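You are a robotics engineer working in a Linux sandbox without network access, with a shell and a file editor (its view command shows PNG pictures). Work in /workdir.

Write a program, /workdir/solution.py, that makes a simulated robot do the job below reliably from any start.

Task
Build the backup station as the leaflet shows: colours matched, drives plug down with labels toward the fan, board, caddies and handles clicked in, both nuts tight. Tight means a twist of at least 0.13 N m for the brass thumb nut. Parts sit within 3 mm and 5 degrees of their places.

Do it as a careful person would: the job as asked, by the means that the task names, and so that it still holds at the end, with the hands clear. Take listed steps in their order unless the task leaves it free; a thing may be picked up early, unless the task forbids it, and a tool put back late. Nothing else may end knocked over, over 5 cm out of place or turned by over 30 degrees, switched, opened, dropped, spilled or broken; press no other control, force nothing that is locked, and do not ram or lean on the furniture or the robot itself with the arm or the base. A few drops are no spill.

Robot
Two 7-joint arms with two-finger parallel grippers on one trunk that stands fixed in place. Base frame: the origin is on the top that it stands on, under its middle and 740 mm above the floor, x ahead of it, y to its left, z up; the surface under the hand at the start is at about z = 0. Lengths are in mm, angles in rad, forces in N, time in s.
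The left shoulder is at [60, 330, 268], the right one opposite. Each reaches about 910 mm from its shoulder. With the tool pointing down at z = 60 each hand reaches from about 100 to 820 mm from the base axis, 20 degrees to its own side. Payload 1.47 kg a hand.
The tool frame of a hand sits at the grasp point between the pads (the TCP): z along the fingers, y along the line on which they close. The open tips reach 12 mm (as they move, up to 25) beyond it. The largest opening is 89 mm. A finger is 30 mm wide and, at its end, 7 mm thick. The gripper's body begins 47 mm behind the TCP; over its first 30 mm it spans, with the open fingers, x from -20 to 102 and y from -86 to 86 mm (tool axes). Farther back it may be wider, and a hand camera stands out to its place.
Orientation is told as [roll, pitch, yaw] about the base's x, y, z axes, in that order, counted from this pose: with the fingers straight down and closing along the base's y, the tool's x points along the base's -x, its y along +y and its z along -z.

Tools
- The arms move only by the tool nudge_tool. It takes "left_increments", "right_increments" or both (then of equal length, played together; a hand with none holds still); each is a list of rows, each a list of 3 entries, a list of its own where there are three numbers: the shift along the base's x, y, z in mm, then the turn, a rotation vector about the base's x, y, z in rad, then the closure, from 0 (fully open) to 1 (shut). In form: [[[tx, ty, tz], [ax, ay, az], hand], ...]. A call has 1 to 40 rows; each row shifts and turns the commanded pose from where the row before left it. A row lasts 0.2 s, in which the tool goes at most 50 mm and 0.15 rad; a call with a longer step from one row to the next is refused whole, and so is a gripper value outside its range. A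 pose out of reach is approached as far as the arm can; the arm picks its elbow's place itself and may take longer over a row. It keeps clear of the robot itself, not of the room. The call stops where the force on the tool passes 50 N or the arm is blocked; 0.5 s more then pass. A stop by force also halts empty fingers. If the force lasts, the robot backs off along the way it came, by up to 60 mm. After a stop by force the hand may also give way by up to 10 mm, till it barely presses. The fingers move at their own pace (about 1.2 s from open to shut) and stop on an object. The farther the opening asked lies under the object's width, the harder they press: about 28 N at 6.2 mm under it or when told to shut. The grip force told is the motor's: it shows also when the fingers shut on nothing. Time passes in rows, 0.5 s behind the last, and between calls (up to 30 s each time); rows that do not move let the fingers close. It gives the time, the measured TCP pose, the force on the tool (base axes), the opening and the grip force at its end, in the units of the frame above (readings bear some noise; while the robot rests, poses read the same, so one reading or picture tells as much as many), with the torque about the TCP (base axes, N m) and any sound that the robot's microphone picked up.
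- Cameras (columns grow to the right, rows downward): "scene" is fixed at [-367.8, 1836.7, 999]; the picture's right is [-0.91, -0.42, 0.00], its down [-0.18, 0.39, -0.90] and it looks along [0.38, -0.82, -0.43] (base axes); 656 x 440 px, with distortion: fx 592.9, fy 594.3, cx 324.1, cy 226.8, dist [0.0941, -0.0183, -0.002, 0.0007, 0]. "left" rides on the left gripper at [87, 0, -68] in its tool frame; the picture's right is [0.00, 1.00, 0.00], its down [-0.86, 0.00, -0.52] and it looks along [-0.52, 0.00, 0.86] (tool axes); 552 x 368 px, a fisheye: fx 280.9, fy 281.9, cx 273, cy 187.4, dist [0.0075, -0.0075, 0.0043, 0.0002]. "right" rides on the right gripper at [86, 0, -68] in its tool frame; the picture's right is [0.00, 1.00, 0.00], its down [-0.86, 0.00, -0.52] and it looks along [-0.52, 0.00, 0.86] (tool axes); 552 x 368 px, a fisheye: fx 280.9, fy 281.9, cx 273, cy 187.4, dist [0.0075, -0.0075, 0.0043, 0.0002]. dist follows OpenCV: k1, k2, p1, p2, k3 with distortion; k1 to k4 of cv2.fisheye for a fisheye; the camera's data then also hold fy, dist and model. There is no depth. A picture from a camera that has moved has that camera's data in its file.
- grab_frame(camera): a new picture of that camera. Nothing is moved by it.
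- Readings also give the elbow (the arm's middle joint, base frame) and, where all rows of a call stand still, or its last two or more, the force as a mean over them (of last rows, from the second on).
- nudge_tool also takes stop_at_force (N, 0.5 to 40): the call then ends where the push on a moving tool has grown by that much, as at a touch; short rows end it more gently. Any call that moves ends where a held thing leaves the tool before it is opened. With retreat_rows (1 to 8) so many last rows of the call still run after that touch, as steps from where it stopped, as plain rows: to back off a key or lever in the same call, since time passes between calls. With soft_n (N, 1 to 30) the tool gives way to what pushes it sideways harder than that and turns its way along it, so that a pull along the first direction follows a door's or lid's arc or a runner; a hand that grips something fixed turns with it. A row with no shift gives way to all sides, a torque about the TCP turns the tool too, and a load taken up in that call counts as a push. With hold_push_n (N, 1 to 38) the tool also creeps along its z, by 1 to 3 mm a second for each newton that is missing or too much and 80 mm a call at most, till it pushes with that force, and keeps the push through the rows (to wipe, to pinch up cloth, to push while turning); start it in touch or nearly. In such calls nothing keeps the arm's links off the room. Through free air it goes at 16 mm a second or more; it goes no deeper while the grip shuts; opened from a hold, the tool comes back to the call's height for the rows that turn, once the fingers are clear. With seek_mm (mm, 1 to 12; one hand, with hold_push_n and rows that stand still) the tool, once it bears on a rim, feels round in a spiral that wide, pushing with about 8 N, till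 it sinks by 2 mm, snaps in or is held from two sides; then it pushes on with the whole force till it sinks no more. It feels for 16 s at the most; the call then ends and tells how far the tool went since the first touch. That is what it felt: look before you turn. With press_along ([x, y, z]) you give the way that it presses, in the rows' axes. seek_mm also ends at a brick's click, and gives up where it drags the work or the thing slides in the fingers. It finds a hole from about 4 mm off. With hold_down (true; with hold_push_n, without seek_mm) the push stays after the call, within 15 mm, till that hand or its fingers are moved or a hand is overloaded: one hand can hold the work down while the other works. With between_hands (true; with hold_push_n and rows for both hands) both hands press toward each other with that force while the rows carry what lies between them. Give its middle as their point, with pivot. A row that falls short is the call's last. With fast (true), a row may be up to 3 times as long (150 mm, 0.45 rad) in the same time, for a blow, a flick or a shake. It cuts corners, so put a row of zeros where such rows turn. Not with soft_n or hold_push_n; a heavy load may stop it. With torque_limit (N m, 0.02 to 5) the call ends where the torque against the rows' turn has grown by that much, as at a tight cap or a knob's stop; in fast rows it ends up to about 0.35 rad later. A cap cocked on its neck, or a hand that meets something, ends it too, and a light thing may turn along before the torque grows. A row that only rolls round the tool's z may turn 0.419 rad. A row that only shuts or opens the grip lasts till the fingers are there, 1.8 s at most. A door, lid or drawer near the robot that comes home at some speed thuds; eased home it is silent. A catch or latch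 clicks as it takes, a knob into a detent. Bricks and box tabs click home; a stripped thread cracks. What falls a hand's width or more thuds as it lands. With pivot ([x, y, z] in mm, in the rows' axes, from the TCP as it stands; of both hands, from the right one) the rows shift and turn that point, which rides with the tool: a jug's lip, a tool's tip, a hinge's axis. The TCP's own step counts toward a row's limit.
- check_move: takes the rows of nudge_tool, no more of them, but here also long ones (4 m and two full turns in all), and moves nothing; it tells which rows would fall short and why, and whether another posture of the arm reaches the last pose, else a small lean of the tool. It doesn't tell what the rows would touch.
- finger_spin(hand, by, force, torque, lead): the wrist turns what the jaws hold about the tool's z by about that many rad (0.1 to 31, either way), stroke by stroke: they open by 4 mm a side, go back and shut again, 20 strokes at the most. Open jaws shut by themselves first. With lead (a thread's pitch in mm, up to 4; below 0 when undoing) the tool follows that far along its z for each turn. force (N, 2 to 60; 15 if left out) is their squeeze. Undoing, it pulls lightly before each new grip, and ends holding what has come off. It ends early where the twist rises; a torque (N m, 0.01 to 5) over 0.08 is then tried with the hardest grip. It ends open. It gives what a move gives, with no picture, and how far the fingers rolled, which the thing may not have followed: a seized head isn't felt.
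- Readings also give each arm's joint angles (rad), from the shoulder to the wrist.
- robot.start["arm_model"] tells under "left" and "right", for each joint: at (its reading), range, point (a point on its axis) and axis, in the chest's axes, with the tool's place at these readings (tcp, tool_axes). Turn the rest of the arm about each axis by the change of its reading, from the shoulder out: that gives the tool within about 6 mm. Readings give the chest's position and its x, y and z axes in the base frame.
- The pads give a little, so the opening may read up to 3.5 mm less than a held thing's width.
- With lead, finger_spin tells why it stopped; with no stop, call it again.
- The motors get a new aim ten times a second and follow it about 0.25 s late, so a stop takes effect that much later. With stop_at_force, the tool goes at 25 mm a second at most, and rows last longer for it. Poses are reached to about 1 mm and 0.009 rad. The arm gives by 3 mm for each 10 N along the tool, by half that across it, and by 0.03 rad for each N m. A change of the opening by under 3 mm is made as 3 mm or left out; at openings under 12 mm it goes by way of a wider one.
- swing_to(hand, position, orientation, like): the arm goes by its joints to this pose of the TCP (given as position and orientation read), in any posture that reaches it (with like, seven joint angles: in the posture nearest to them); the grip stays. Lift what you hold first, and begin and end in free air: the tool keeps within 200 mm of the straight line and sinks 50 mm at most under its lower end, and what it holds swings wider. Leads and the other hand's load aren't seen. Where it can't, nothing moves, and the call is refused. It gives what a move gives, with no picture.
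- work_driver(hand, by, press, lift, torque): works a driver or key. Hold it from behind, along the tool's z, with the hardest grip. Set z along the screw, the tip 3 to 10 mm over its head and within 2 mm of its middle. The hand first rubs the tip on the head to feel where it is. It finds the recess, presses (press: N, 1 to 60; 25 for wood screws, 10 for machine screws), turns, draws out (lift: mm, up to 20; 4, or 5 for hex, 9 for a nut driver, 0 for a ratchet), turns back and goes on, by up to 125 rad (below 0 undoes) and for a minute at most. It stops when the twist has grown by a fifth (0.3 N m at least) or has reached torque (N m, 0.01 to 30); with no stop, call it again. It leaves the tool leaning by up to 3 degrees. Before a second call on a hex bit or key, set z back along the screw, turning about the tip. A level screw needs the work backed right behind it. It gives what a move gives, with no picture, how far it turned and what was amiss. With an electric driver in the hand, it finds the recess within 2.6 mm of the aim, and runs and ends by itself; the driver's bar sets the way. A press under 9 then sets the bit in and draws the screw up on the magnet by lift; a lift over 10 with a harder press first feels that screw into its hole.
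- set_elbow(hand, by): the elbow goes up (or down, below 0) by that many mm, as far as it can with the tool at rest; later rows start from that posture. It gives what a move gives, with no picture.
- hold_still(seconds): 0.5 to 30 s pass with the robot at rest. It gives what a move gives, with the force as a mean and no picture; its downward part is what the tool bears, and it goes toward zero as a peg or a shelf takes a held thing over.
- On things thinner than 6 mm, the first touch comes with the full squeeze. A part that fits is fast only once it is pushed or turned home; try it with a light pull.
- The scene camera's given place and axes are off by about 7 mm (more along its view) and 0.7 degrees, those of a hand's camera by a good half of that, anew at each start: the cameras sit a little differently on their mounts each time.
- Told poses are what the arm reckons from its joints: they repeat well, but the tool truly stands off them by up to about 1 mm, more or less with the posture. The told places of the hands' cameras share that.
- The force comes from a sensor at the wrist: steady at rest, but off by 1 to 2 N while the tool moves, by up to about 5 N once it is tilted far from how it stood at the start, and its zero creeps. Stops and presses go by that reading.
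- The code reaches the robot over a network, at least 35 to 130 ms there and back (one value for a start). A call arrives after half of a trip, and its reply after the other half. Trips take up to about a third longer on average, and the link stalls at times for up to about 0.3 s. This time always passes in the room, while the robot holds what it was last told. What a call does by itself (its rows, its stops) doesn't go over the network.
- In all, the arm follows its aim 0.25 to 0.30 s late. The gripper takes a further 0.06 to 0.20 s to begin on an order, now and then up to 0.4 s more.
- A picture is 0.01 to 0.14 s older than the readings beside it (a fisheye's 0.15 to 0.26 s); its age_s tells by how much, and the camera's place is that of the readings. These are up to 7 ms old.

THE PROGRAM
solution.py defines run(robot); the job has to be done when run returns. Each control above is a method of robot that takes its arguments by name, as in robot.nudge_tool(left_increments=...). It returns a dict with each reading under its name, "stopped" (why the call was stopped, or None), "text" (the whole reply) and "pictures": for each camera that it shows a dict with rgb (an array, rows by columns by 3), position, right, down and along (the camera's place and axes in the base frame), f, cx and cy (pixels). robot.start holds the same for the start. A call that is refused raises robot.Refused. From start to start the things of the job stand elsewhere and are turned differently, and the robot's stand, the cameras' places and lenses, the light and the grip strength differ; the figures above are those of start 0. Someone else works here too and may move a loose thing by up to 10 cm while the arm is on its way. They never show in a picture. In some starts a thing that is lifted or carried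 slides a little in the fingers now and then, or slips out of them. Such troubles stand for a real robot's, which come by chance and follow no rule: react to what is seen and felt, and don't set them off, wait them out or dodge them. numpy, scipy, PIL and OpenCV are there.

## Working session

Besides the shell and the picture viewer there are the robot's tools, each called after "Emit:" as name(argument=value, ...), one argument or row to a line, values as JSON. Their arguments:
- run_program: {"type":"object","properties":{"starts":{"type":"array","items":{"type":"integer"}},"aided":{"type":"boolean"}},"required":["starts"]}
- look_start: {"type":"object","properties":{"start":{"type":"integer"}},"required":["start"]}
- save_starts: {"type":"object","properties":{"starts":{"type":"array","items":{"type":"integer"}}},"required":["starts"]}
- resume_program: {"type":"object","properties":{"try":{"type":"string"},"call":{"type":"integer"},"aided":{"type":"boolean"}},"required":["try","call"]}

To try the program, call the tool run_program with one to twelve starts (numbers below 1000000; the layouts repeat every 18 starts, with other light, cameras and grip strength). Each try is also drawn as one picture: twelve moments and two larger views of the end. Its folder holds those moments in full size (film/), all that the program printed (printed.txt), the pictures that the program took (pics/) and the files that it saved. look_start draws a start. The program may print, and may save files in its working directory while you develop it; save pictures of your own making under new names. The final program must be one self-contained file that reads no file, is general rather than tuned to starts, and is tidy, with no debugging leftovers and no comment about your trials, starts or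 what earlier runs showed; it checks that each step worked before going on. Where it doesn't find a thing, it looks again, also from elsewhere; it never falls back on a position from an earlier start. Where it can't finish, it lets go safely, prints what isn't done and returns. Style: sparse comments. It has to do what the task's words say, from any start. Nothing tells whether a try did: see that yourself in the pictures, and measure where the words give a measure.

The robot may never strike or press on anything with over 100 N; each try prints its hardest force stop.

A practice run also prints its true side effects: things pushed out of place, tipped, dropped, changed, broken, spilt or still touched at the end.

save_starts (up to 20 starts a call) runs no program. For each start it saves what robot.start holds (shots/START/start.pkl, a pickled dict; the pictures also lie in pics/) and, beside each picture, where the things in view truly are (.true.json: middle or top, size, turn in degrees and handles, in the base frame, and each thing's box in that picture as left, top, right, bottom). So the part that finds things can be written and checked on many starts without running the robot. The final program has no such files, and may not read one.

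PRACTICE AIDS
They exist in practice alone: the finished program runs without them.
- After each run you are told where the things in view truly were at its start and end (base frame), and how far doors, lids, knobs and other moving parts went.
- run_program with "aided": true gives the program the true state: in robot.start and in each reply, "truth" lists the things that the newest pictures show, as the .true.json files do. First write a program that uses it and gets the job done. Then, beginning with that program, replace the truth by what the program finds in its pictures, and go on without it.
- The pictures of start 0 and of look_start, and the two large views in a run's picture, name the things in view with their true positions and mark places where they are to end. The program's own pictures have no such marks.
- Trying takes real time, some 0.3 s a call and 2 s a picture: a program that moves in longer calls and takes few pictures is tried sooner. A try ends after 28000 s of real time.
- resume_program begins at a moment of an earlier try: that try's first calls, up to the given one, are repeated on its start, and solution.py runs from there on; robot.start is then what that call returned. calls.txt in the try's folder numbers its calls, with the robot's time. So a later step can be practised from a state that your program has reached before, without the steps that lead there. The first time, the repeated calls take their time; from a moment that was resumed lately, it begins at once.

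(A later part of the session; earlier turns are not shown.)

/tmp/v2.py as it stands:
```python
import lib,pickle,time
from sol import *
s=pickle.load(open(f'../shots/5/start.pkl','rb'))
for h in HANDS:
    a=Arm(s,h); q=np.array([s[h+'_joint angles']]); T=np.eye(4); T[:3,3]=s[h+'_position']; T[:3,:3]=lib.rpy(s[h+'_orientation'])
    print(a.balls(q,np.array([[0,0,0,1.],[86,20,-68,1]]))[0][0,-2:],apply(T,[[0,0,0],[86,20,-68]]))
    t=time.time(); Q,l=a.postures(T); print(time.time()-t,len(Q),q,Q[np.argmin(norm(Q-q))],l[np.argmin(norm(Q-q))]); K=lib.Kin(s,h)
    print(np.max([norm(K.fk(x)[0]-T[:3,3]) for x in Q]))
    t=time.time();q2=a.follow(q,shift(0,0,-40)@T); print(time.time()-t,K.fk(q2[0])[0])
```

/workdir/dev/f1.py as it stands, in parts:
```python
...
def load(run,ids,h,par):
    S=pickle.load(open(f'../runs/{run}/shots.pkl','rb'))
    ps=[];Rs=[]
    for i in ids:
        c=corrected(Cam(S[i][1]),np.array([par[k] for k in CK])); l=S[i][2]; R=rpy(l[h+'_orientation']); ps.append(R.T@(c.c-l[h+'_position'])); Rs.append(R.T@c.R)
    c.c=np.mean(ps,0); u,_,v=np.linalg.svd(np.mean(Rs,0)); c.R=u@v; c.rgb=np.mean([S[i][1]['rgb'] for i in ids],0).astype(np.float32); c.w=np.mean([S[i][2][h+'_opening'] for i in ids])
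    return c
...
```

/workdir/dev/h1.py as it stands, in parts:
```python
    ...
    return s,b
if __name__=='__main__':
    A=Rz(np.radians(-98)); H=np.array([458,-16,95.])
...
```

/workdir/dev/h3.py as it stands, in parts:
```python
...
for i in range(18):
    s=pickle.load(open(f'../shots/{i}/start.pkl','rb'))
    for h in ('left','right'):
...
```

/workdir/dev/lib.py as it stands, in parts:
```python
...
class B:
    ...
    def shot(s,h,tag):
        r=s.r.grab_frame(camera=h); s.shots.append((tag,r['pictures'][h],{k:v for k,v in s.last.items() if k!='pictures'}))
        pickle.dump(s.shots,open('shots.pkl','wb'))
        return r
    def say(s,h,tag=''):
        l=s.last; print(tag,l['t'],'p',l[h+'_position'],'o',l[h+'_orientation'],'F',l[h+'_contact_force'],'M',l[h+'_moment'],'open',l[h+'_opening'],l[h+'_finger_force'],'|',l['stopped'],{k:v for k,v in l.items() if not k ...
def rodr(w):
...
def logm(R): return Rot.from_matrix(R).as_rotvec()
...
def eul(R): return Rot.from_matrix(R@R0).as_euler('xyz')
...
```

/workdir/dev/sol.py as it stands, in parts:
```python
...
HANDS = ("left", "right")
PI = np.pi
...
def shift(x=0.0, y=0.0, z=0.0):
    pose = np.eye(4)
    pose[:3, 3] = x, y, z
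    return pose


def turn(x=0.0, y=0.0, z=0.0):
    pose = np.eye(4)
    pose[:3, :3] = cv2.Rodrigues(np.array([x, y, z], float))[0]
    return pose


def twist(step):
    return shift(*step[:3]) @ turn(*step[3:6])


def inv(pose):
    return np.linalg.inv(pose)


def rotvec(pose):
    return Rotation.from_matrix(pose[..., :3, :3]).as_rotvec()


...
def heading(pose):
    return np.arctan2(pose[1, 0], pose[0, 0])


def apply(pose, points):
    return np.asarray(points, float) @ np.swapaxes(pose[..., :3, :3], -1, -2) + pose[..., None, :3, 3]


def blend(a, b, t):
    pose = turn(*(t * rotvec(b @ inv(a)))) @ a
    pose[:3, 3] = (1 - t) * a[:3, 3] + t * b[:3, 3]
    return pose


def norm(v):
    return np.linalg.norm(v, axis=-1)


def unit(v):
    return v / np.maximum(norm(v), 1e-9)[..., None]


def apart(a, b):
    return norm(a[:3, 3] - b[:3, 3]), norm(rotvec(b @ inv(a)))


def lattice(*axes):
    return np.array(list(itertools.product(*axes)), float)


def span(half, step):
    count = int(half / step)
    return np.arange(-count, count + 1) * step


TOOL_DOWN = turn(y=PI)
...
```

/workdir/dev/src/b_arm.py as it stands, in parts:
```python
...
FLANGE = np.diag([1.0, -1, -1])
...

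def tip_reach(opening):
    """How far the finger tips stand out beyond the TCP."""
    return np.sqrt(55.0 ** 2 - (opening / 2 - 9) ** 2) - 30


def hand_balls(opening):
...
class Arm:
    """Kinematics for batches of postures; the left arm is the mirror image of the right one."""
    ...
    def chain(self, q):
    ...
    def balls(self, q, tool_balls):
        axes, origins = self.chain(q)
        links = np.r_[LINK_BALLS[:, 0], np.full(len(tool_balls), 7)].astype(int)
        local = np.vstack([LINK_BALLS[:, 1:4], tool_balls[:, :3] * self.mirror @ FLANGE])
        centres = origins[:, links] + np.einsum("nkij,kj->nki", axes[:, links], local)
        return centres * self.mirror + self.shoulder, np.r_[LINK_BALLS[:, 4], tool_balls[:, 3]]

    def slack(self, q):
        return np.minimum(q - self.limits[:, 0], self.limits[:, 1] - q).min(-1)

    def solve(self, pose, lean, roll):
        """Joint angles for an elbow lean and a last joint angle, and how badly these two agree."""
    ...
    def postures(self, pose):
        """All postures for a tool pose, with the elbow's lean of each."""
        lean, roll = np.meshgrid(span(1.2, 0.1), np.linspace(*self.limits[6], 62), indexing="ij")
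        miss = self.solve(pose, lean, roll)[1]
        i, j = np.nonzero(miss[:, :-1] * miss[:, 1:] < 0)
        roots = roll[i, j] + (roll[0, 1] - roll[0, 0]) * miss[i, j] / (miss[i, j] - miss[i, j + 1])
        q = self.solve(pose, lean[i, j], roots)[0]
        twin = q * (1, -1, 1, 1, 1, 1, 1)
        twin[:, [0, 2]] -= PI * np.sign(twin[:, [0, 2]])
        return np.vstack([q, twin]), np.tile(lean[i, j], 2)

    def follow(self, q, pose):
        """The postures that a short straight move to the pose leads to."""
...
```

```bash
cd /workdir/dev/src; sed -i 's/twin\[:, \[0, 2\]\] -= PI \* np.sign(twin\[:, \[0, 2\]\])/twin[:, [0, 2]] = twin[:, [0, 2]] % (2 * PI) - PI/' b_arm.py
cat > c_view.py <<'E'
# ---------------------------------------------------------------- pictures

TABLE_RGB = np.array([0.31, 0.44, 0.45], np.float32)
# hue, saturation and value ranges once a picture is balanced on the table's colour
TINTS = {
    "table": ((166, 200), (0.2, 0.62), (0.14, 0.75)),
    "red": ((342, 371), (0.42, 1), (0.1, 9)),
    "yellow": ((43, 72), (0.42, 1), (0.14, 9)),
    "green": ((95, 152), (0.3, 1), (0.1, 9)),
    "blue": ((205, 240), (0.36, 1), (0.1, 9)),
    "wood": ((16, 42), (0.25, 0.85), (0.2, 9)),
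    "brass": ((25, 70), (0.3, 1), (0.12, 9)),
    "white": ((0, 360), (0, 0.2), (0.5, 9)),
    "dark": ((0, 360), (0, 0.25), (0, 0.36)),
}


def reading_pose(reply, hand):
    roll, pitch, yaw = reply[hand + "_orientation"]
    return shift(*reply[hand + "_position"]) @ turn(z=yaw) @ turn(y=pitch) @ turn(x=roll) @ TOOL_DOWN


def picture_pose(picture):
    pose = shift(*picture["position"])
    u, _, v = np.linalg.svd(np.array([picture["right"], picture["down"], picture["along"]], float).T)
    pose[:3, :3] = u @ v
    return pose


def lookup(image, pixels, how=cv2.INTER_LINEAR):
    flat = pixels.reshape(-1, 2).astype(np.float32)
    padded = np.pad(flat, ((0, 1024 - len(flat) % 1024), (0, 0))).reshape(-1, 1024, 2)
    values = cv2.remap(image, padded, None, how).reshape((-1,) + image.shape[2:])
    return values[:len(flat)].reshape(pixels.shape[:-1] + image.shape[2:])


class View:
    """A hand camera's picture, its pose, and the pixels that the fingers leave free."""

    def __init__(self, picture, tool, mount, opening):
        self.tool, self.pose, self.opening = tool, tool @ mount, opening
        self.eye = self.pose[:3, 3]
        self.focal = np.array([picture["f"], picture["fy"]])
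        self.centre = np.array([picture["cx"], picture["cy"]])
        self.dist = picture["dist"]
        rgb = cv2.GaussianBlur(np.asarray(picture["rgb"], np.float32) / 255, (0, 0), 0.6)
        self.free = self.free_pixels(rgb.shape[:2])
        hue, sat, val = cv2.split(cv2.cvtColor(rgb, cv2.COLOR_RGB2HSV))
        table = (abs(hue - 170) < 28) & (sat > 0.16) & (sat < 0.5) & (val > 0.15) & (self.free > 0)
        if table.sum() > 300:
            table &= val >= np.percentile(val[table], 40)
            rgb *= TABLE_RGB / np.median(rgb[table], 0)
        self.rgb, self.hsv = rgb, cv2.cvtColor(rgb, cv2.COLOR_RGB2HSV)
        self.masks = {}

    def free_pixels(self, size):
        free = np.zeros(size, np.float32)
        cv2.circle(free[2:-2, 2:-2], (int(self.centre[0]), int(self.centre[1])), int(1.03 * self.focal[0]), 1, -1)
        half, tip = self.opening / 2, tip_reach(self.opening)
        for side in (-1, 1):
            knuckle = [(3, -40), (15, -40), (36, -57), (36, -75), (-half / 2, -75)]
            for width, outline in ((17, lattice((-1, 8), (1, -40))), (10, lattice((0, 14), (-8, -45))), (17, knuckle)):
                corners = [(x, side * (half + y), tip + z) for x in (-width, width) for y, z in outline]
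                cv2.fillConvexPoly(free, cv2.convexHull(self.project(apply(self.tool, corners)).astype(np.int32)), 0)
        free[int(self.project(apply(self.tool, [(20, 0, -42)]))[0, 1]):] = 0
        return free

    def project(self, points):
        local = (points - self.eye) @ self.pose[:3, :3]
        radius = np.hypot(local[..., 0], local[..., 1]) + 1e-9
        angle = np.arctan2(radius, local[..., 2])
        bent = angle * np.polyval([*self.dist[3::-1], 1], np.minimum(angle, 1.3) ** 2)
        return local[..., :2] * (bent / radius)[..., None] * self.focal + self.centre

    def mask(self, tint):
        if tint not in self.masks:
            (h0, h1), (s0, s1), (v0, v1) = TINTS[tint]
            hue, sat, val = cv2.split(self.hsv)
            hit = ((hue - h0) % 360 <= h1 - h0) & (sat >= s0) & (sat <= s1) & (val >= v0) & (val <= v1)
            self.masks[tint] = hit * self.free
        return self.masks[tint]


def tint_share(views, tint, points):
    """For each point, how many views show the tint there and how many see the place at all."""
    hits = seen = 0
    for view in views:
        pixels = view.project(points)
        hits = hits + lookup(view.mask(tint), pixels)
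        seen = seen + lookup(view.free, pixels)
    return hits, seen


class Plan:
    """A level grid of points."""

    def __init__(self, centre, half, step):
        self.step = step
        self.xy = np.stack(np.meshgrid(span(half[0], step), span(half[1], step), indexing="ij"), -1) + centre[:2]

    def at(self, z):
        return np.dstack([self.xy, np.full(self.xy.shape[:2], float(z))])

    def morph(self, mask, kind, size):
        kernel = cv2.getStructuringElement(cv2.MORPH_ELLIPSE, (int(size / self.step) | 1,) * 2)
        return cv2.morphologyEx(mask.astype(np.uint8), kind, kernel) > 0

    def blobs(self, mask, least_area):
        count, labels, stats, _ = cv2.connectedComponentsWithStats(mask.astype(np.uint8))
        order = sorted(range(1, count), key=lambda k: -stats[k, 4])
        return [self.xy[labels == k] for k in order if stats[k, 4] * self.step ** 2 >= least_area]


def outline(points):
    """The smallest rectangle round the points: its pose, with y along the long side, width and length."""
    (x, y), (width, length), angle = cv2.minAreaRect(points.astype(np.float32))
    if width > length:
        width, length, angle = length, width, angle + 90
    return shift(x, y) @ turn(z=np.radians(angle)), width, length


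# ---------------------------------------------------------------- edge models

def ring(u0, u1, v0, v1, z):
    corners = [(u0, v0, z), (u1, v0, z), (u1, v1, z), (u0, v1, z)]
    return list(zip(corners, corners[1:] + corners[:1]))


def box_lines(u0, u1, v0, v1, z0, z1):
    posts = [((u, v, z0), (u, v, z1)) for u in (u0, u1) for v in (v0, v1)]
    return ring(u0, u1, v0, v1, z0) + ring(u0, u1, v0, v1, z1) + posts


class Shape:
    """A rigid thing as boxes and as points along its edges."""

    def __init__(self, boxes, lines=None, marks=(), step=2.5):
        self.boxes = np.sort(np.array(boxes, float).reshape(-1, 3, 2))
        points, tangents = self.sample([line for box in boxes for line in box_lines(*box)] if lines is None else lines, step)
        if lines is None:
            probes = points[:, None] + 0.1 * lattice(*[(-1, 1)] * 3)
            filled = ((probes[..., None, :] > self.boxes[..., 0]) & (probes[..., None, :] < self.boxes[..., 1])).all(-1)
            convex = filled.any(-1).sum(-1) <= 2
            points, tangents = points[convex], tangents[convex]
        if marks:
            points, tangents = map(np.vstack, zip((points, tangents), self.sample(marks, step / 3)))
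        self.points, self.tangents = points, tangents

    @staticmethod
    def sample(lines, step):
        points, tangents = [], []
        for a, b in np.array(lines, float):
            count = max(1, int(norm(b - a) / step))
            points.append(a + np.outer((np.arange(count) + 0.5) / count, b - a))
            tangents.append(np.tile(unit(b - a), (count, 1)))
        return np.vstack(points), np.vstack(tangents)

    def hides(self, pose, eye, points, grow=-0.25):
        eye = apply(inv(pose), [eye])[0]
        rays = (apply(inv(pose), points) - eye)[:, None] + 1e-7
        near, far = (self.boxes[..., 0] - grow - eye) / rays, (self.boxes[..., 1] + grow - eye) / rays
        enter, leave = np.minimum(near, far).max(2), np.maximum(near, far).min(2)
        return ((enter < leave) & (enter < 1) & (leave > 0)).any(1)

    def visible(self, view, pose, blockers=()):
        """The edge points that the view should show, their pixels, and the edges' normals there."""
        points = apply(pose, self.points)
        pixels = view.project(points)
        along = view.project(apply(pose, self.points + 0.5 * self.tangents)) - pixels
        shown = (lookup(view.free, pixels) > 0.99) & (norm(along) > 0.12) & ~self.hides(pose, view.eye, points)
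        for shape, place in blockers:
            shown &= ~shape.hides(place, view.eye, points, 1.0)
        return self.points[shown], pixels[shown], unit(along[shown])[:, ::-1] * (1, -1)


def find_edges(view, pixels, normals, reach):
    """The likeliest edge along each normal: how far off it lies and how clear it is (0 to 1)."""
    steps = span(reach + 1, 0.25)
    line = pixels[:, None] + normals[:, None] * steps[:, None]
    across = normals[:, None, ::-1] * (1, -1)
    profile = sum(lookup(view.rgb, line + k * across, cv2.INTER_CUBIC) for k in (-1, 0, 1)) / 3
    slope, steps = norm(profile[:, 4:] - profile[:, :-4]), steps[2:-2]
    clarity = np.minimum(slope / (0.035 + 0.13 * norm(profile[:, 2:-2])), 1)
    peak = (slope[:, 1:-1] >= slope[:, :-2]) & (slope[:, 1:-1] > slope[:, 2:])
    merit = peak * (clarity * np.exp(-(steps / reach) ** 2))[:, 1:-1]
    row, best = np.arange(len(pixels)), merit.argmax(1) + 1
    a, b, c = slope[row, best - 1], slope[row, best], slope[row, best + 1]
    found = steps[best] + np.clip(0.125 * (a - c) / np.minimum(a - 2 * b + c, -1e-9), -0.2, 0.2)
    return found, np.clip(1.25 * clarity[row, best] - 0.25, 0, 1) * peak.any(1)


def fit(views, shape, pose, spread, reaches=(4, 3, 2, 1.5, 1.5), blockers=()):
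    """Pulls a shape onto the edges in the views; spread is the doubt in each of its six coordinates.

    Returns the pose and the share of the shape's edges that the pictures bear out."""
    spread = np.asarray(spread, float)
    amount, share = np.zeros(6), 0.0
    for reach in reaches:
        trials = np.array([pose @ twist(spread * (amount + d)) for d in np.vstack([np.zeros(6), 0.01 * np.eye(6)])])
        slopes, errors, weights = [], [], []
        for view in views:
            points, pixels, normals = shape.visible(view, trials[0], blockers)
            if len(points):
                found, clarity = find_edges(view, pixels, normals, reach)
                slopes.append(((view.project(apply(trials[1:], points)) - pixels) * normals).sum(-1).T / 0.01)
                errors.append(found)
                weights.append(clarity)
        if sum(map(len, errors)) < 12:
            return pose, 0.0
        slopes, errors, weights = map(np.concatenate, (slopes, errors, weights))
        step = np.zeros(6)
        for _ in range(6):
            trust = weights / (1 + ((errors - slopes @ step) / (0.25 * reach)) ** 2)
            step = np.linalg.solve(slopes.T * trust @ slopes + 2 * np.eye(6), slopes.T @ (trust * errors) - 2 * amount)
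        amount += step
        share = np.mean(np.minimum(2 * weights, 1) * (abs(errors - slopes @ step) < 0.8))
    return pose @ twist(spread * amount), share


def search(views, shape, pose, steps, width, blockers=(), keep=1):
    """Of the given steps away from a pose, the poses whose edges lie on the most contrast."""
    trials = np.tile(np.eye(4), (len(steps), 1, 1))
    trials[:, :3, 3], trials[:, :3, :3] = steps[:, :3], Rotation.from_rotvec(steps[:, 3:]).as_matrix()
    trials, merit = pose @ trials, np.zeros(len(steps))
    for view in views:
        points, _, normals = shape.visible(view, pose, blockers)
        thin = len(points) // 150 + 1
        pixels, normals = view.project(apply(trials, points[::thin])), width * normals[::thin]
        one, other = lookup(view.rgb, pixels + normals), lookup(view.rgb, pixels - normals)
        contrast = norm(one - other) / (0.08 + 0.15 * norm(one + other))
        merit += (np.tanh(contrast) * lookup(view.free, pixels)).sum(1) * thin
    best = []
    for _ in range(keep):
        best.append(merit.argmax())
        merit[norm((steps - steps[best[-1]]) * (1, 1, 1, 30, 30, 30)) < 4] = -1
    return trials[best]


def locate(views, shape, pose, steps, spread, width=2.0, blockers=(), keep=3):
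    fits = [fit(views, shape, trial, spread, blockers=blockers)
            for trial in search(views, shape, pose, steps, width, blockers, keep)]
    return max(fits, key=lambda found: found[1])
E
cd ..; ./mk; ./py /tmp/v2.py | sed -n '4p;9p'
cat > f3.py <<'E'
import lib,pickle,time
from sol import *
from scipy.optimize import least_squares
P=dict(px=15.5,py=7,tz=-1,iy=-0.3,fx=-15,rx=8,ry=13.3,bz=-37.5,d0=-45.5,d1=-52.5,dz=-1.5)
def lines(p):
    return [((p['px'],p['py'],-15),(p['px'],p['py'],-1)),((p['px'],2.7,0),(p['px'],6.3,0)),((p['px'],3,0),(p['px'],6.6,0)),((-10,p['iy'],p['tz']),(10,p['iy'],p['tz'])),((p['fx'],p['iy'],-33),(p['fx'],p['iy'],-5)),((p['rx'],p['ry'],-31),(p['rx'],p['ry'],-12)),((p['px'],3,p['bz']),(p['px'],6.3,p['bz'])),((p['rx'],21,p['d0']),(p['rx'],27,p['d1']))]
def fingers(p,w):
    L=np.array(lines(p))+(0,w/2,tip_reach(w)+p['dz']); L=np.vstack([L,L*(1,-1,1)]); n=[10,3,3,12,16,12,3,8]*2
    s=Shape([],[((0,0,0),(1,0,0))]); s.points=np.vstack([np.linspace(a,b,k) for (a,b),k in zip(L,n)]); s.tangents=np.repeat(unit(L[:,1]-L[:,0]),n,0); return s
def calib(pic,tool,w,p=P):
    mount=inv(tool)@picture_pose(pic); v=View(pic,np.eye(4),mount,w); v.free[3:-3,3:-3]=1
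    s=fingers(p,w); s.points=s.points-mount[:3,3]; at=shift(*mount[:3,3])
    f,sh=locate([v],s,at,lattice(span(12,1.5),span(8,1),span(12,1.5),[0],[0],[0]),(4,4,4,.01,.01,.01),3)
    return at@inv(f)@mount,sh,v
if __name__=='__main__':
  o=[]
  for i in range(18):
    s=pickle.load(open(f'../shots/{i}/start.pkl','rb'))
    for h in HANDS:
        t=time.time(); m,sh,v=calib(s['pictures'][h],reading_pose(s,h),s[h+'_opening']); e=np.r_[m[:3,3],lib.logm(m[:3,:3]@lib.CAMR.T)*1000]; o.append(e); print(i,h[0],e.round(1),round(sh,2),round(time.time()-t,1),end=' | ')
    print()
  o=np.array(o); print(o[::2].mean(0),o[1::2].mean(0),o.std(0))
E
./py f3.py
```

```text
0.0010857582092285156 44 [[ 0.43  0.08  0.22  1.62 -0.02  1.44 -2.49]] [ 0.64  0.08  0.    1.62  0.    1.44 -2.5 ] 0.0
 [ 329.76 -314.8   391.53]]
0 l [ 93.    2.3 -73.6  -2.2   0.7   2.8] 0.68 0.1 | 0 r [ 82.9  -0.9 -62.4  -3.5   6.    2.9] 0.79 0.1 | 
1 l [ 83.7  -0.7 -72.4  -0.6  -0.2  -0.8] 0.71 0.1 | 1 r [ 88.6   5.4 -66.9  -8.8   4.1   4.3] 0.77 0.1 | 
2 l [ 84.7  -3.  -60.4  -0.3   2.5   0.6] 0.62 0.1 | 2 r [ 87.9  -1.5 -77.   -0.4  -3.2  -0.8] 0.64 0.1 | 
3 l [ 90.1   0.3 -69.3   5.5  -0.7  -4.8] 0.64 0.1 | 3 r [ 83.5  -0.4 -65.    6.9   2.4  -3.7] 0.7 0.1 | 
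4 l [ 86.6  -2.1 -65.8  -1.2  -0.8  -0.5] 0.66 0.1 | 4 r [ 87.6   2.7 -63.7   2.5   1.   -0.4] 0.73 0.1 | 
5 l [ 81.8  -1.1 -64.5   2.4   1.7  -0.8] 0.74 0.1 | 5 r [ 85.6  -2.7 -63.3   0.5   5.3  -2.1] 0.85 0.1 | 
6 l [ 91.1  -1.9 -74.9   0.6   3.4   1. ] 0.81 0.1 | 6 r [ 89.3   0.7 -72.7  -0.1  -1.5   3. ] 0.71 0.1 | 
7 l [ 84.5   4.3 -63.6   2.3   3.1  -1.4] 0.69 0.1 | 7 r [ 87.4  -2.3 -69.6   1.6   2.4  -0.6] 0.57 0.1 | 
8 l [ 89.4   1.5 -62.8   1.5   1.4   2.5] 0.66 0.1 | 8 r [ 84.6   2.4 -75.1  -6.5   3.    3.6] 0.78 0.1 | 
9 l [ 86.    0.3 -71.4  -2.   -5.3   6.1] 0.61 0.1 | 9 r [ 84.7   0.8 -70.2   2.3   3.2  -1.9] 0.7 0.1 | 
10 l [ 88.5   2.5 -69.4  -2.4   0.8  -1. ] 0.73 0.1 | 10 r [ 85.7   0.2 -68.2   3.8   4.1  -1.8] 0.84 0.1 | 
11 l [ 88.6  -1.  -72.6   4.2   0.9  -2. ] 0.76 0.1 | 11 r [ 86.3   0.5 -67.6   0.4   4.2  -1.9] 0.73 0.1 | 
12 l [ 83.9  -2.  -66.3  -1.8   2.3   2.2] 0.65 0.1 | 12 r [ 79.7   4.7 -58.9  -4.4   1.6   6.6] 0.61 0.1 | 
13 l [ 84.7   1.6 -63.2   2.8   5.3  -0.7] 0.75 0.1 | 13 r [ 81.6  -0.  -63.1  -2.8   0.5   6.8] 0.68 0.1 | 
14 l [ 84.5  -2.3 -59.4   4.6   0.5  -6.2] 0.61 0.1 | 14 r [ 83.6   1.1 -66.6  -0.5   5.1  -1.7] 0.69 0.1 | 
15 l [ 78.9  -0.  -65.5  -0.4   4.4   2.3] 0.75 0.1 | 15 r [ 88.3   1.3 -76.7   0.1   0.9  -1.3] 0.63 0.1 | 
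16 l [ 84.1  -1.  -72.4  -4.4   1.2   5.6] 0.77 0.1 | 16 r [ 86.1   1.5 -67.5  -5.3   3.8   0.4] 0.8 0.1 | 
17 l [ 86.9  -1.9 -72.2  -0.2   1.4   1.5] 0.6 0.1 | 17 r [ 91.   -1.1 -73.4   0.5   0.7   0.5] 0.63 0.1 | 
[ 86.17  -0.22 -67.76   0.47   1.26   0.36] [ 85.8    0.69 -68.22  -0.76   2.42   0.67] [3.11 2.07 4.87 3.31 2.37 3.04]
```

```bash
cd /workdir/dev/src; python3 - <<'E'
s=open('c_view.py').read()
a=s.index('def fit('); b=s.index('def search(')
s=s[:a]+'''def adjust(scene, spread, reaches):
    """Tunes numbers till the shapes lie on the edges in their views.

    scene(numbers) lists (view, shape, pose, blockers); spread is the doubt in each number.
    Returns the numbers and the share of the edges that the pictures bear out."""
    spread = np.asarray(spread, float)
    amount, share, eye = np.zeros(len(spread)), 0.0, np.eye(len(spread))
    for reach in reaches:
        probes = [scene(spread * (amount + 0.01 * row)) for row in eye]
        slopes, errors, weights = [], [], []
        for k, (view, shape, pose, blockers) in enumerate(scene(spread * amount)):
            points, pixels, normals = shape.visible(view, pose, blockers)
            if len(points):
                moved = view.project(apply(np.array([probe[k][2] for probe in probes]), points))
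                slopes.append(((moved - pixels) * normals).sum(-1).T / 0.01)
                found, clarity = find_edges(view, pixels, normals, reach)
                errors.append(found)
                weights.append(clarity)
        if sum(map(len, errors)) < 12:
            return 0 * spread, 0.0
        slopes, errors, weights = map(np.concatenate, (slopes, errors, weights))
        step = 0 * amount
        for _ in range(6):
            trust = weights / (1 + ((errors - slopes @ step) / (0.25 * reach)) ** 2)
            step = np.linalg.solve(slopes.T * trust @ slopes + 0.7 * eye, slopes.T @ (trust * errors) - 0.7 * amount)
        amount += step
        share = np.mean(np.minimum(2 * weights, 1) * (abs(errors - slopes @ step) < 0.8))
    return spread * amount, share


def fit(views, shape, pose, spread, reaches=(4, 3, 2, 1.5, 1.5), blockers=()):
    step, share = adjust(lambda step: [(view, shape, pose @ twist(step), blockers) for view in views], spread, reaches)
    return pose @ twist(step), share


'''+s[b:]
open('c_view.py','w').write(s)
E
cat > d_parts.py <<'E'
# ---------------------------------------------------------------- the kit

def finger_shape(opening):
    lines = np.array([((15.5, 7, -15), (15.5, 7, -1)), ((15.5, 2.4, 0), (15.5, 6.6, 0)), ((15.5, 2.7, 0), (15.5, 6.9, 0)),
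                      ((-10, -0.3, -1), (10, -0.3, -1)), ((-15, -0.3, -33), (-15, -0.3, -5)),
                      ((8, 13.3, -31), (8, 13.3, -12)), ((8, 21, -45.5), (8, 27, -52.5))])
    lines += (0, opening / 2, tip_reach(opening) - 1.5)
    return Shape([], np.vstack([lines, lines * (1, -1, 1)]), step=1.3)
E
cat > e_find.py <<'E'
# ---------------------------------------------------------------- finding things

BENCH = Plan((430, -150), (560, 1000), 3)


def block(pose, u0, u1, v0, v1, z0, z1):
    """An obstacle: the pose of a box's middle and its half sizes."""
    return pose @ shift((u0 + u1) / 2, (v0 + v1) / 2, (z0 + z1) / 2), np.abs([u1 - u0, v1 - v0, z1 - z0]) / 2


def bare_table(views):
    hits, seen = tint_share(views, "table", BENCH.at(0))
    return BENCH.morph(hits > 0.5, cv2.MORPH_OPEN, 12), seen > 0.9


def find_walls(views):
    """The straight ends of the table top to the right and ahead, taken to be walls."""
    bare, seen = bare_table(views)
    bare = BENCH.morph(bare, cv2.MORPH_OPEN, 33)
    rim = BENCH.xy[bare & BENCH.morph(seen & ~bare, cv2.MORPH_DILATE, 9)]
    walls = {}
    for name, around in (("side wall", -PI / 2), ("front wall", 0)):
        angles = around + span(0.6, 0.005)
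        depth = rim @ [np.cos(angles), np.sin(angles)]
        end = np.percentile(depth, 99.7, axis=0)
        support = np.clip(1 - abs(end - 3 - depth) / 8, 0, 1).sum(0)
        best = support.argmax()
        if support[best] * BENCH.step > 60:
            walls[name] = block(turn(z=angles[best]), end[best], end[best] + 600, -2000, 2000, -100, 2000)
    return walls
E
cat > f_rig.py <<'E'
# ---------------------------------------------------------------- moving

class Trouble(Exception):
    """A step did not go as planned."""


class Rig:
    """The two arms, their cameras, and the obstacles that they keep clear of."""

    def __init__(self, robot):
        self.robot, self.last = robot, robot.start
        self.arms = {hand: Arm(robot.start, hand) for hand in HANDS}
        self.closure = {hand: 0.0 for hand in HANDS}
        self.load = {hand: np.zeros((0, 4)) for hand in HANDS}
        self.mount = {hand: inv(self.tool(hand)) @ picture_pose(robot.start["pictures"][hand]) for hand in HANDS}
        self.obstacles = {"table": block(np.eye(4), -2000, 2000, -2000, 2000, -500, -2),
                          "mast": block(np.eye(4), -250, 45, -45, 45, 0, 1200)}

    def tool(self, hand):
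        return reading_pose(self.last, hand)

    def joints(self, hand):
        return np.array(self.last[hand + "_joint angles"], float)

    def opening(self, hand):
        return self.last[hand + "_opening"]

    def force(self, hand):
        return np.array(self.last[hand + "_contact_force"], float)

    def call(self, name, **arguments):
        try:
            self.last = getattr(self.robot, name)(**arguments)
        except self.robot.Refused as refusal:
            raise Trouble(f"{name} was refused: {refusal}") from None
        return self.last["stopped"]

    def look(self, hand):
        self.call("hold_still", seconds=0.5)
        picture = self.robot.grab_frame(camera=hand)["pictures"][hand]
        return View(picture, self.tool(hand), self.mount[hand], self.opening(hand))

    def tool_balls(self, hand, opening=None):
        return np.vstack([hand_balls(self.opening(hand) if opening is None else opening), self.load[hand]])

    def gaps(self, centres, radii, skip=()):
        """How far each ball stays from the obstacles, beyond a margin that grows with its size."""
        gap = np.full(centres.shape[:-1], 500.0)
        for name, (pose, half) in self.obstacles.items():
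            if name not in skip:
                out = abs((centres - pose[:3, 3]) @ pose[:3, :3]) - half
                gap = np.minimum(gap, norm(np.maximum(out, 0)) + np.minimum(out.max(-1), 0))
        return gap - radii - (radii / 11) ** 2

    def room(self, hand, q, opening=None, skip=(), loaded=True):
        """The least spare room of an arm in each posture."""
        tool_balls = self.tool_balls(hand, opening)
        if not loaded:
            tool_balls = tool_balls[:len(tool_balls) - len(self.load[hand])]
        centres, radii = self.arms[hand].balls(q, tool_balls)
        gap = self.gaps(centres[:, 4:], radii[4:], skip).min(1)
        own = norm(centres[:, 17:, None] - centres[:, None, :8]) - radii[17:, None] - radii[:8]
        gap = np.minimum(gap, own.min((1, 2)) - 8)
        other = other_hand(hand)
        if other not in skip:
            others, sizes = self.arms[other].balls(self.joints(other)[None], self.tool_balls(other))
            big = sizes > 8
            between = norm(centres[:, :, None] - others[:, None, big]) - radii[:, None] - sizes[big]
            gap = np.minimum(gap, between.min((1, 2)) - 12)
        return gap

    def plan(self, hand, path, opening=None, skip=()):
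        """The cost and the posture from which a hand best runs along a path of poses."""
        arm, skip = self.arms[hand], (*skip, other_hand(hand))
        first, lean = arm.postures(path[0])
        cost = 1.5 * lean ** 2 + 0.15 * first[:, 2] ** 2 + 0.1 * first[:, 4] ** 2 + 0.1 * norm(first - self.joints(hand))
        order = [k for k in np.argsort(cost) if arm.slack(first[k]) > 0.1][:24]
        first, cost = first[order], cost[order]
        stops = [path[0]]
        for a, b in zip(path, path[1:]):
            count = int(max(np.divide(apart(a, b), (35, 0.2)))) + 1
            stops += [blend(a, b, (k + 1) / count) for k in range(count)]
        q, worry = first, np.zeros(len(first))
        for pose in stops:
            if len(q):
                q = arm.follow(q, pose)
                room, slack = self.room(hand, q, opening, skip, loaded=False), arm.slack(q)
                elbows = self.gaps(*(part[..., 4:17, :] if part.ndim > 1 else part[4:17]
                                     for part in arm.balls(q, np.zeros((0, 4))))).min(1)
                worry = np.maximum(worry, np.maximum(1 - elbows / 30, 0) + 2 * np.maximum(0.35 - slack, 0)
                                   + np.maximum(1.1 - q[:, 3], 0))
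                good = (room > 0) & (slack > 0.1) & (q[:, 3] > 0.55)
                q, first, cost, worry = q[good], first[good], cost[good], worry[good]
        if not len(q):
            return np.inf, None
        return (cost + worry).min(), first[(cost + worry).argmin()]

    def passable(self, hand, corners):
        """Whether a run by joints through these postures keeps clear; its ends may lie nearer to things."""
        q = np.vstack([np.linspace(a, b, int(abs((b - a) * (1, 1, 1, 1, .5, .5, .3)).max() / 0.06) + 3)
                       for a, b in zip(corners, corners[1:])])
        room = self.room(hand, q)
        return room.min() >= min(15, room[0], room[-1]) - 2 and room[len(q) // 4:-len(q) // 4].min() > -2

    def route(self, hand, goal):
        here = self.joints(hand)
        if self.passable(hand, [here, goal]):
            return [goal]
        arm = self.arms[hand]
        for rise in (60, 130, 200):
            ends = [arm.follow(q[None], shift(z=rise) @ arm.tool(q))[0] for q in (here, goal)]
            for via in ([ends[1]], [ends[0]], ends):
                if arm.slack(np.array(via)).min() > 0.02 and self.passable(hand, [here, *via, goal]):
                    return [*via, goal]
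        chance = np.random.default_rng(0)
        for scatter in np.linspace(0.1, 0.6, 150):
            via = (here + goal) / 2 + chance.normal(0, scatter, 7)
            if arm.slack(via) > 0.1 and self.passable(hand, [here, via, goal]):
                return [via, goal]
        raise Trouble(f"the {hand} arm has no free way")

    def swing(self, hand, goal):
        for q in self.route(hand, goal):
            pose = self.arms[hand].tool(q)
            angles = Rotation.from_matrix((pose @ TOOL_DOWN)[:3, :3]).as_euler("xyz")
            stopped = self.call("swing_to", hand=hand, position=pose[:3, 3].tolist(), orientation=angles.tolist(),
                                like=q.tolist())
            if stopped:
                raise Trouble(stopped)

    def park(self, hand):
        shoulder = self.arms[hand].shoulder
        spots = [shift(shoulder[0] + 230, shoulder[1] * out, 360) @ turn(z=PI) @ TOOL_DOWN for out in (1.3, 1.1, 0.9)]
        for spot in spots:
            posture = self.plan(hand, [spot])[1]
            if posture is not None and self.room(hand, posture[None])[0] > 15:
                if apart(spot, self.tool(hand))[0] > 10:
                    self.swing(hand, posture)
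                return

    def reach(self, hand, path, opening=None, skip=()):
        """Brings a hand to the first pose of a path, in a posture fit for the rest of it."""
        posture, other = self.plan(hand, path, opening, skip)[1], other_hand(hand)
        if posture is None:
            raise Trouble(f"the {hand} hand cannot get there")
        way = np.linspace(self.joints(hand), posture, 8)[1:]
        if other not in skip and self.room(hand, way, skip=self.obstacles).min() < 70:
            self.park(other)
        self.swing(hand, posture)

    def nudge(self, hand, steps, **options):
        rows = [[list(map(float, step[:3])), list(map(float, step[3:])), self.closure[hand]] for step in steps]
        return self.call("nudge_tool", **{hand + "_increments": rows}, **options)

    def move(self, hand, goal, pace=20.0, **options):
        """A straight move; returns why it was stopped, if it was."""
        here = self.tool(hand)
        whole = np.r_[goal[:3, 3] - here[:3, 3], rotvec(goal @ inv(here))]
        count = min(int(max(norm(whole[:3]) / pace, norm(whole[3:]) / 0.1)) + 1, 40)
        return self.nudge(hand, [whole / count] * count, **options)

    def grip(self, hand, opening):
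        self.closure[hand] = float(np.clip(1 - opening / 88.9, 0, 1))
        self.nudge(hand, [np.zeros(6)])
        return self.opening(hand)
E
python3 - <<'E'
s=open('b_arm.py').read()
s=s.replace('''    def slack(self, q):''','''    def tool(self, q):
        axes, origins = self.chain(q[None])
        pose = shift(*(origins[0, 7] * self.mirror + self.shoulder))
        pose[:3, :3] = (axes[0, 7] @ FLANGE) * np.outer(self.mirror, self.mirror)
        return pose

    def slack(self, q):''').replace('''def tip_reach''','''def other_hand(hand):
    return HANDS[hand == "left"]


def tip_reach''')
open('b_arm.py','w').write(s)
E
cd ..; ./mk; cat > fake.py <<'E'
import lib,pickle,time,copy
from sol import *
class Fake:
    class Refused(Exception): pass
    def __init__(s,i):
        s.start=pickle.load(open(f'/workdir/shots/{i}/start.pkl','rb')); s.st=dict(s.start); s.st['stopped']=None; s.arms={h:Arm(s.start,h) for h in HANDS}; s.n=0
    def setq(s,h,q):
        T=s.arms[h].tool(np.array(q)); s.st=dict(s.st); s.st[h+'_joint angles']=list(q); s.st[h+'_position']=T[:3,3].tolist(); s.st[h+'_orientation']=lib.eul(T[:3,:3]).tolist(); return s.st
    def swing_to(s,hand,position,orientation,like): s.n+=1; return s.setq(hand,like)
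    def hold_still(s,seconds): return s.st
    def grab_frame(s,camera): return s.start
E
cat > hook_survey.py <<'E'
def survey(rig,log):
    wall=rig.obstacles.get('side wall'); end=-750
    if wall: 
        n=wall[0][:2,0]; d=n@wall[0][:2,3]-300; end=max(end,(d-150-n[0]*400)/n[1])
    ys=np.linspace(450,end,int((450-end)/300)+2)
    for hand,cols in (('left',ys[ys>-60][::-1]),('right',ys[ys<=-60][::-1])):
        for k,y in enumerate(cols):
            for x in (490,270)[::(-1)**k]:
                for inward in (0,40,80):
                    try: rig.reach(hand,[shift(x,y+inward,330)@turn(z=PI)@turn(y=0.3 if x>400 else 0.1)@TOOL_DOWN]); log(hand,'survey'); break
                    except Trouble as e: print(x,y,e)
def run(robot):
    import pickle,json,re,os
    np.set_printoptions(precision=2,suppress=True,linewidth=160)
    rig=Rig(robot); shots=[]
    def log(h,tag):
        rig.call('hold_still',seconds=0.5); shots.append((tag,h,robot.grab_frame(camera=h)['pictures'][h],{k:v for k,v in rig.last.items() if k!='pictures'}))
    rig.obstacles.update(find_walls([View(robot.start['pictures'][h],rig.tool(h),rig.mount[h],88.8) for h in HANDS]))
    rig.obstacles['all']=block(np.eye(4),200,900,-1000,1000,0,150)
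    survey(rig,log)
    i=getattr(robot,'idx',None)
    if i is None: i=int(re.search(r'start(\d+)',os.getcwd())[1])%18
    t=[x for c in ('scene','left','right') for x in (lambda t:t if isinstance(t,list) else t['things'])(json.load(open(f'/workdir/shots/{i}/pics/000_{c}.true.json'))) if 'housing' in x['name']][0]
    H=shift(*t['centre'][:2])@turn(z=np.radians(t['yaw']))
    for hand in ('right','left'):
        opts=[(rig.plan(hand,[p])[1],p) for p in [H@turn(z=a*PI/2)@shift(15,0,z)@TOOL_DOWN for a,z in ((0,230),(1,190),(2,230),(3,190))]]
        for q,p in sorted([o for o in opts if o[0] is not None],key=lambda o:o[0][6]):
            rig.reach(hand,[p]); log(hand,'cal')
    if not hasattr(robot,'idx'): pickle.dump(([(('start',h,robot.start['pictures'][h],{k:v for k,v in robot.start.items() if k!='pictures'})) for h in HANDS]+shots),open('shots.pkl','wb'))
    print(len(shots),rig.last['t'],{k:(np.degrees(heading(v[0])).round(1).item(),(norm(v[0][:2,3])-300).round().item()) for k,v in rig.obstacles.items() if 'wall' in k})
E
./mk hook_survey.py; cat > /tmp/v.py <<'E'
from fake import *
import solution
for i in range(18):
    r=Fake(i); r.idx=i; t=time.time(); print(i,end=' '); solution.run(r); print('   ',r.n,round(time.time()-t,1))
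E
./py /tmp/v.py | paste - -
```

```text
0 16 0.0 {'side wall': (-96.9, 481.0), 'front wall': (-6.3, 777.0)}	    18 0.3
1 16 0.0 {'side wall': (-92.9, 510.0), 'front wall': (-2.3, 761.0)}	    18 0.2
2 18 0.0 {'side wall': (-103.8, 499.0), 'front wall': (-13.5, 745.0)}	    19 0.2
3 	Traceback (most recent call last):
  File "/tmp/v.py", line 4, in <module>
    r=Fake(i); r.idx=i; t=time.time(); print(i,end=' '); solution.run(r); print('   ',r.n,round(time.time()-t,1))
                                                         ~~~~~~~~~~~~^^^
  File "/workdir/solution.py", line 694, in run
    rig.reach(hand,[p]); log(hand,'cal')
    ~~~~~~~~~^^^^^^^^^^
  File "/workdir/solution.py", line 648, in reach
    self.swing(hand, posture)
    ~~~~~~~~~~^^^^^^^^^^^^^^^
  File "/workdir/solution.py", line 622, in swing
    for q in self.route(hand, goal):
             ~~~~~~~~~~^^^^^^^^^^^^
  File "/workdir/solution.py", line 619, in route
    raise Trouble(f"the {hand} arm has no free way")
solution.Trouble: the right arm has no free way
```

```bash
cd /workdir/dev; cat > /tmp/v2.py <<'E'
from fake import *
import solution
old=solution.Rig.route
def route(s,h,g):
    try: return old(s,h,g)
    except solution.Trouble:
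        q=np.linspace(s.joints(h),g,9); print(q[0],q[-1],s.room(h,q),s.room(h,q,skip=s.obstacles),s.tool(other_hand(h))[:3,3],[k for k in s.obstacles if s.room(h,q,skip=[k]).min()>s.room(h,q).min()]); raise
solution.Rig.route=route
for i in range(3,18):
    r=Fake(i); r.idx=i; t=time.time(); print(i,end=' ')
    try: solution.run(r)
    except solution.Trouble as e: print(e)
E
./py /tmp/v2.py
```

```text
3 [-0.04 -1.03  0.17  2.51  0.14  1.55  0.06] [ 0.83  0.34  0.    1.71 -0.    1.09 -2.61] [ 28.93   0.95 -17.93 -26.07 -22.6   -7.5   18.41  53.51  27.82] [129.05 158.84 190.18 224.8  255.51 290.13 278.89 251.17 232.85] [270.01 449.99 330.  ] ['side wall']
the right arm has no free way
4 16 0.0 {'side wall': (-91.4, 516.0), 'front wall': (-2.6, 784.0)}
5 16 0.0 {'side wall': (-95.4, 519.0), 'front wall': (-6.0, 793.0)}
6 16 0.0 {'side wall': (-86.8, 520.0), 'front wall': (3.4, 764.0)}
7 16 0.0 {'side wall': (-99.5, 514.0), 'front wall': (-10.0, 704.0)}
8 16 0.0 {'side wall': (-93.4, 489.0), 'front wall': (-4.0, 791.0)}
9 16 0.0 {'side wall': (-96.0, 488.0), 'front wall': (-6.6, 789.0)}
10 16 0.0 {'side wall': (-96.0, 485.0), 'front wall': (-6.3, 763.0)}
11 14 0.0 {'side wall': (-87.7, 831.0), 'front wall': (2.6, 731.0)}
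12 16 0.0 {'side wall': (-79.4, 570.0), 'front wall': (10.9, 764.0)}
13 14 0.0 {'side wall': (-86.8, 816.0), 'front wall': (2.9, 773.0)}
14 16 0.0 {'side wall': (-98.6, 481.0), 'front wall': (-8.6, 728.0)}
15 18 0.0 {'side wall': (-102.0, 531.0), 'front wall': (-12.0, 711.0)}
16 16 0.0 {'side wall': (-96.3, 532.0), 'front wall': (-6.3, 712.0)}
17 14 0.0 {'side wall': (-88.0, 910.0), 'front wall': (1.7, 774.0)}
```

```bash
cd /workdir/dev; cat > ed.py <<'E'
import re
def sub(f,a,b,n=1):
    p='/workdir/dev/src/'+f; s=open(p).read(); assert s.count(a)>=1,('missing',a); assert n==0 or s.count(a)==n,('count',s.count(a),a); open(p,'w').write(s.replace(a,b))
def put(f,name,text):
    """replace def/class `name` (any indent) by text"""
    p='/workdir/dev/src/'+f; s=open(p).read(); m=list(re.finditer(r'^( *)(def|class) '+name+r'\b',s,re.M)); assert len(m)==1,(name,len(m)); m=m[0]; ind=len(m[1])
    e=re.compile(r'\n+(?= {0,%d}[^ \n])'%ind).search(s,m.end()); e=e.start() if e else len(s.rstrip())
    open(p,'w').write(s[:m.start()]+text.strip('\n')+s[e:] if text.strip() else s[:m.start()]+s[e:].lstrip('\n'))
E
./py - <<'E'
from ed import *
put('f_rig.py','route','''
    def route(self, hand, goal):
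        arm, here = self.arms[hand], self.joints(hand)
        if self.passable(hand, here, goal):
            return [goal]
        stops = []
        for q, rise in itertools.product(np.linspace(here, goal, 5), (0, 70, 160)):
            options = arm.postures(shift(z=rise) @ arm.tool(q))[0]
            options = options[(arm.slack(options) > 0.08) & (self.room(hand, options) > 18)]
            stops += list(options[np.argsort(norm(options - q))][:7:2])
        stops.sort(key=lambda q: norm(q - here) + norm(q - goal))
        early, late = [], []
        for q in stops:
            from_here, to_goal = self.passable(hand, here, q), self.passable(hand, q, goal)
            if from_here and to_goal:
                return [q, goal]
            early += [q] * from_here
            late += [q] * to_goal
        for a, b in itertools.product(early, late):
            if self.passable(hand, a, b):
                return [a, b, goal]
        raise Trouble(f"the {hand} arm has no free way")
''')
put('f_rig.py','passable','''
    def passable(self, hand, a, b):
        """Whether a run by joints keeps clear; its ends may lie nearer to things than its middle."""
        room = self.room(hand, np.linspace(a, b, int(abs((b - a) * (1, 1, 1, 1, .5, .5, .3)).max() / 0.05) + 4))
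        return bool(room.min() >= min(15, room[0], room[-1]) - 2 and room[len(room) // 2] > -2)
''')
E
./mk hook_survey.py; ./py /tmp/v.py | paste - - | cut -c1-8,70-
```

```text
0 16 0.0   18 0.4
1 16 0.0   18 0.4
2 18 0.0	    19 0.2
3 16 0.0  21 1.1
4 16 0.0   17 0.2
5 16 0.0   18 0.5
6 16 0.0  18 0.4
7 16 0.0    18 0.4
8 16 0.0   18 0.4
9 16 0.0   18 0.4
10 16 0.    18 0.4
11 14 0.   14 0.2
12 16 0.    17 0.2
13 14 0.   14 0.2
14 16 0.    18 0.4
15 18 0.}	    19 0.2
16 16 0.    17 0.2
17 14 0.   14 0.2
```

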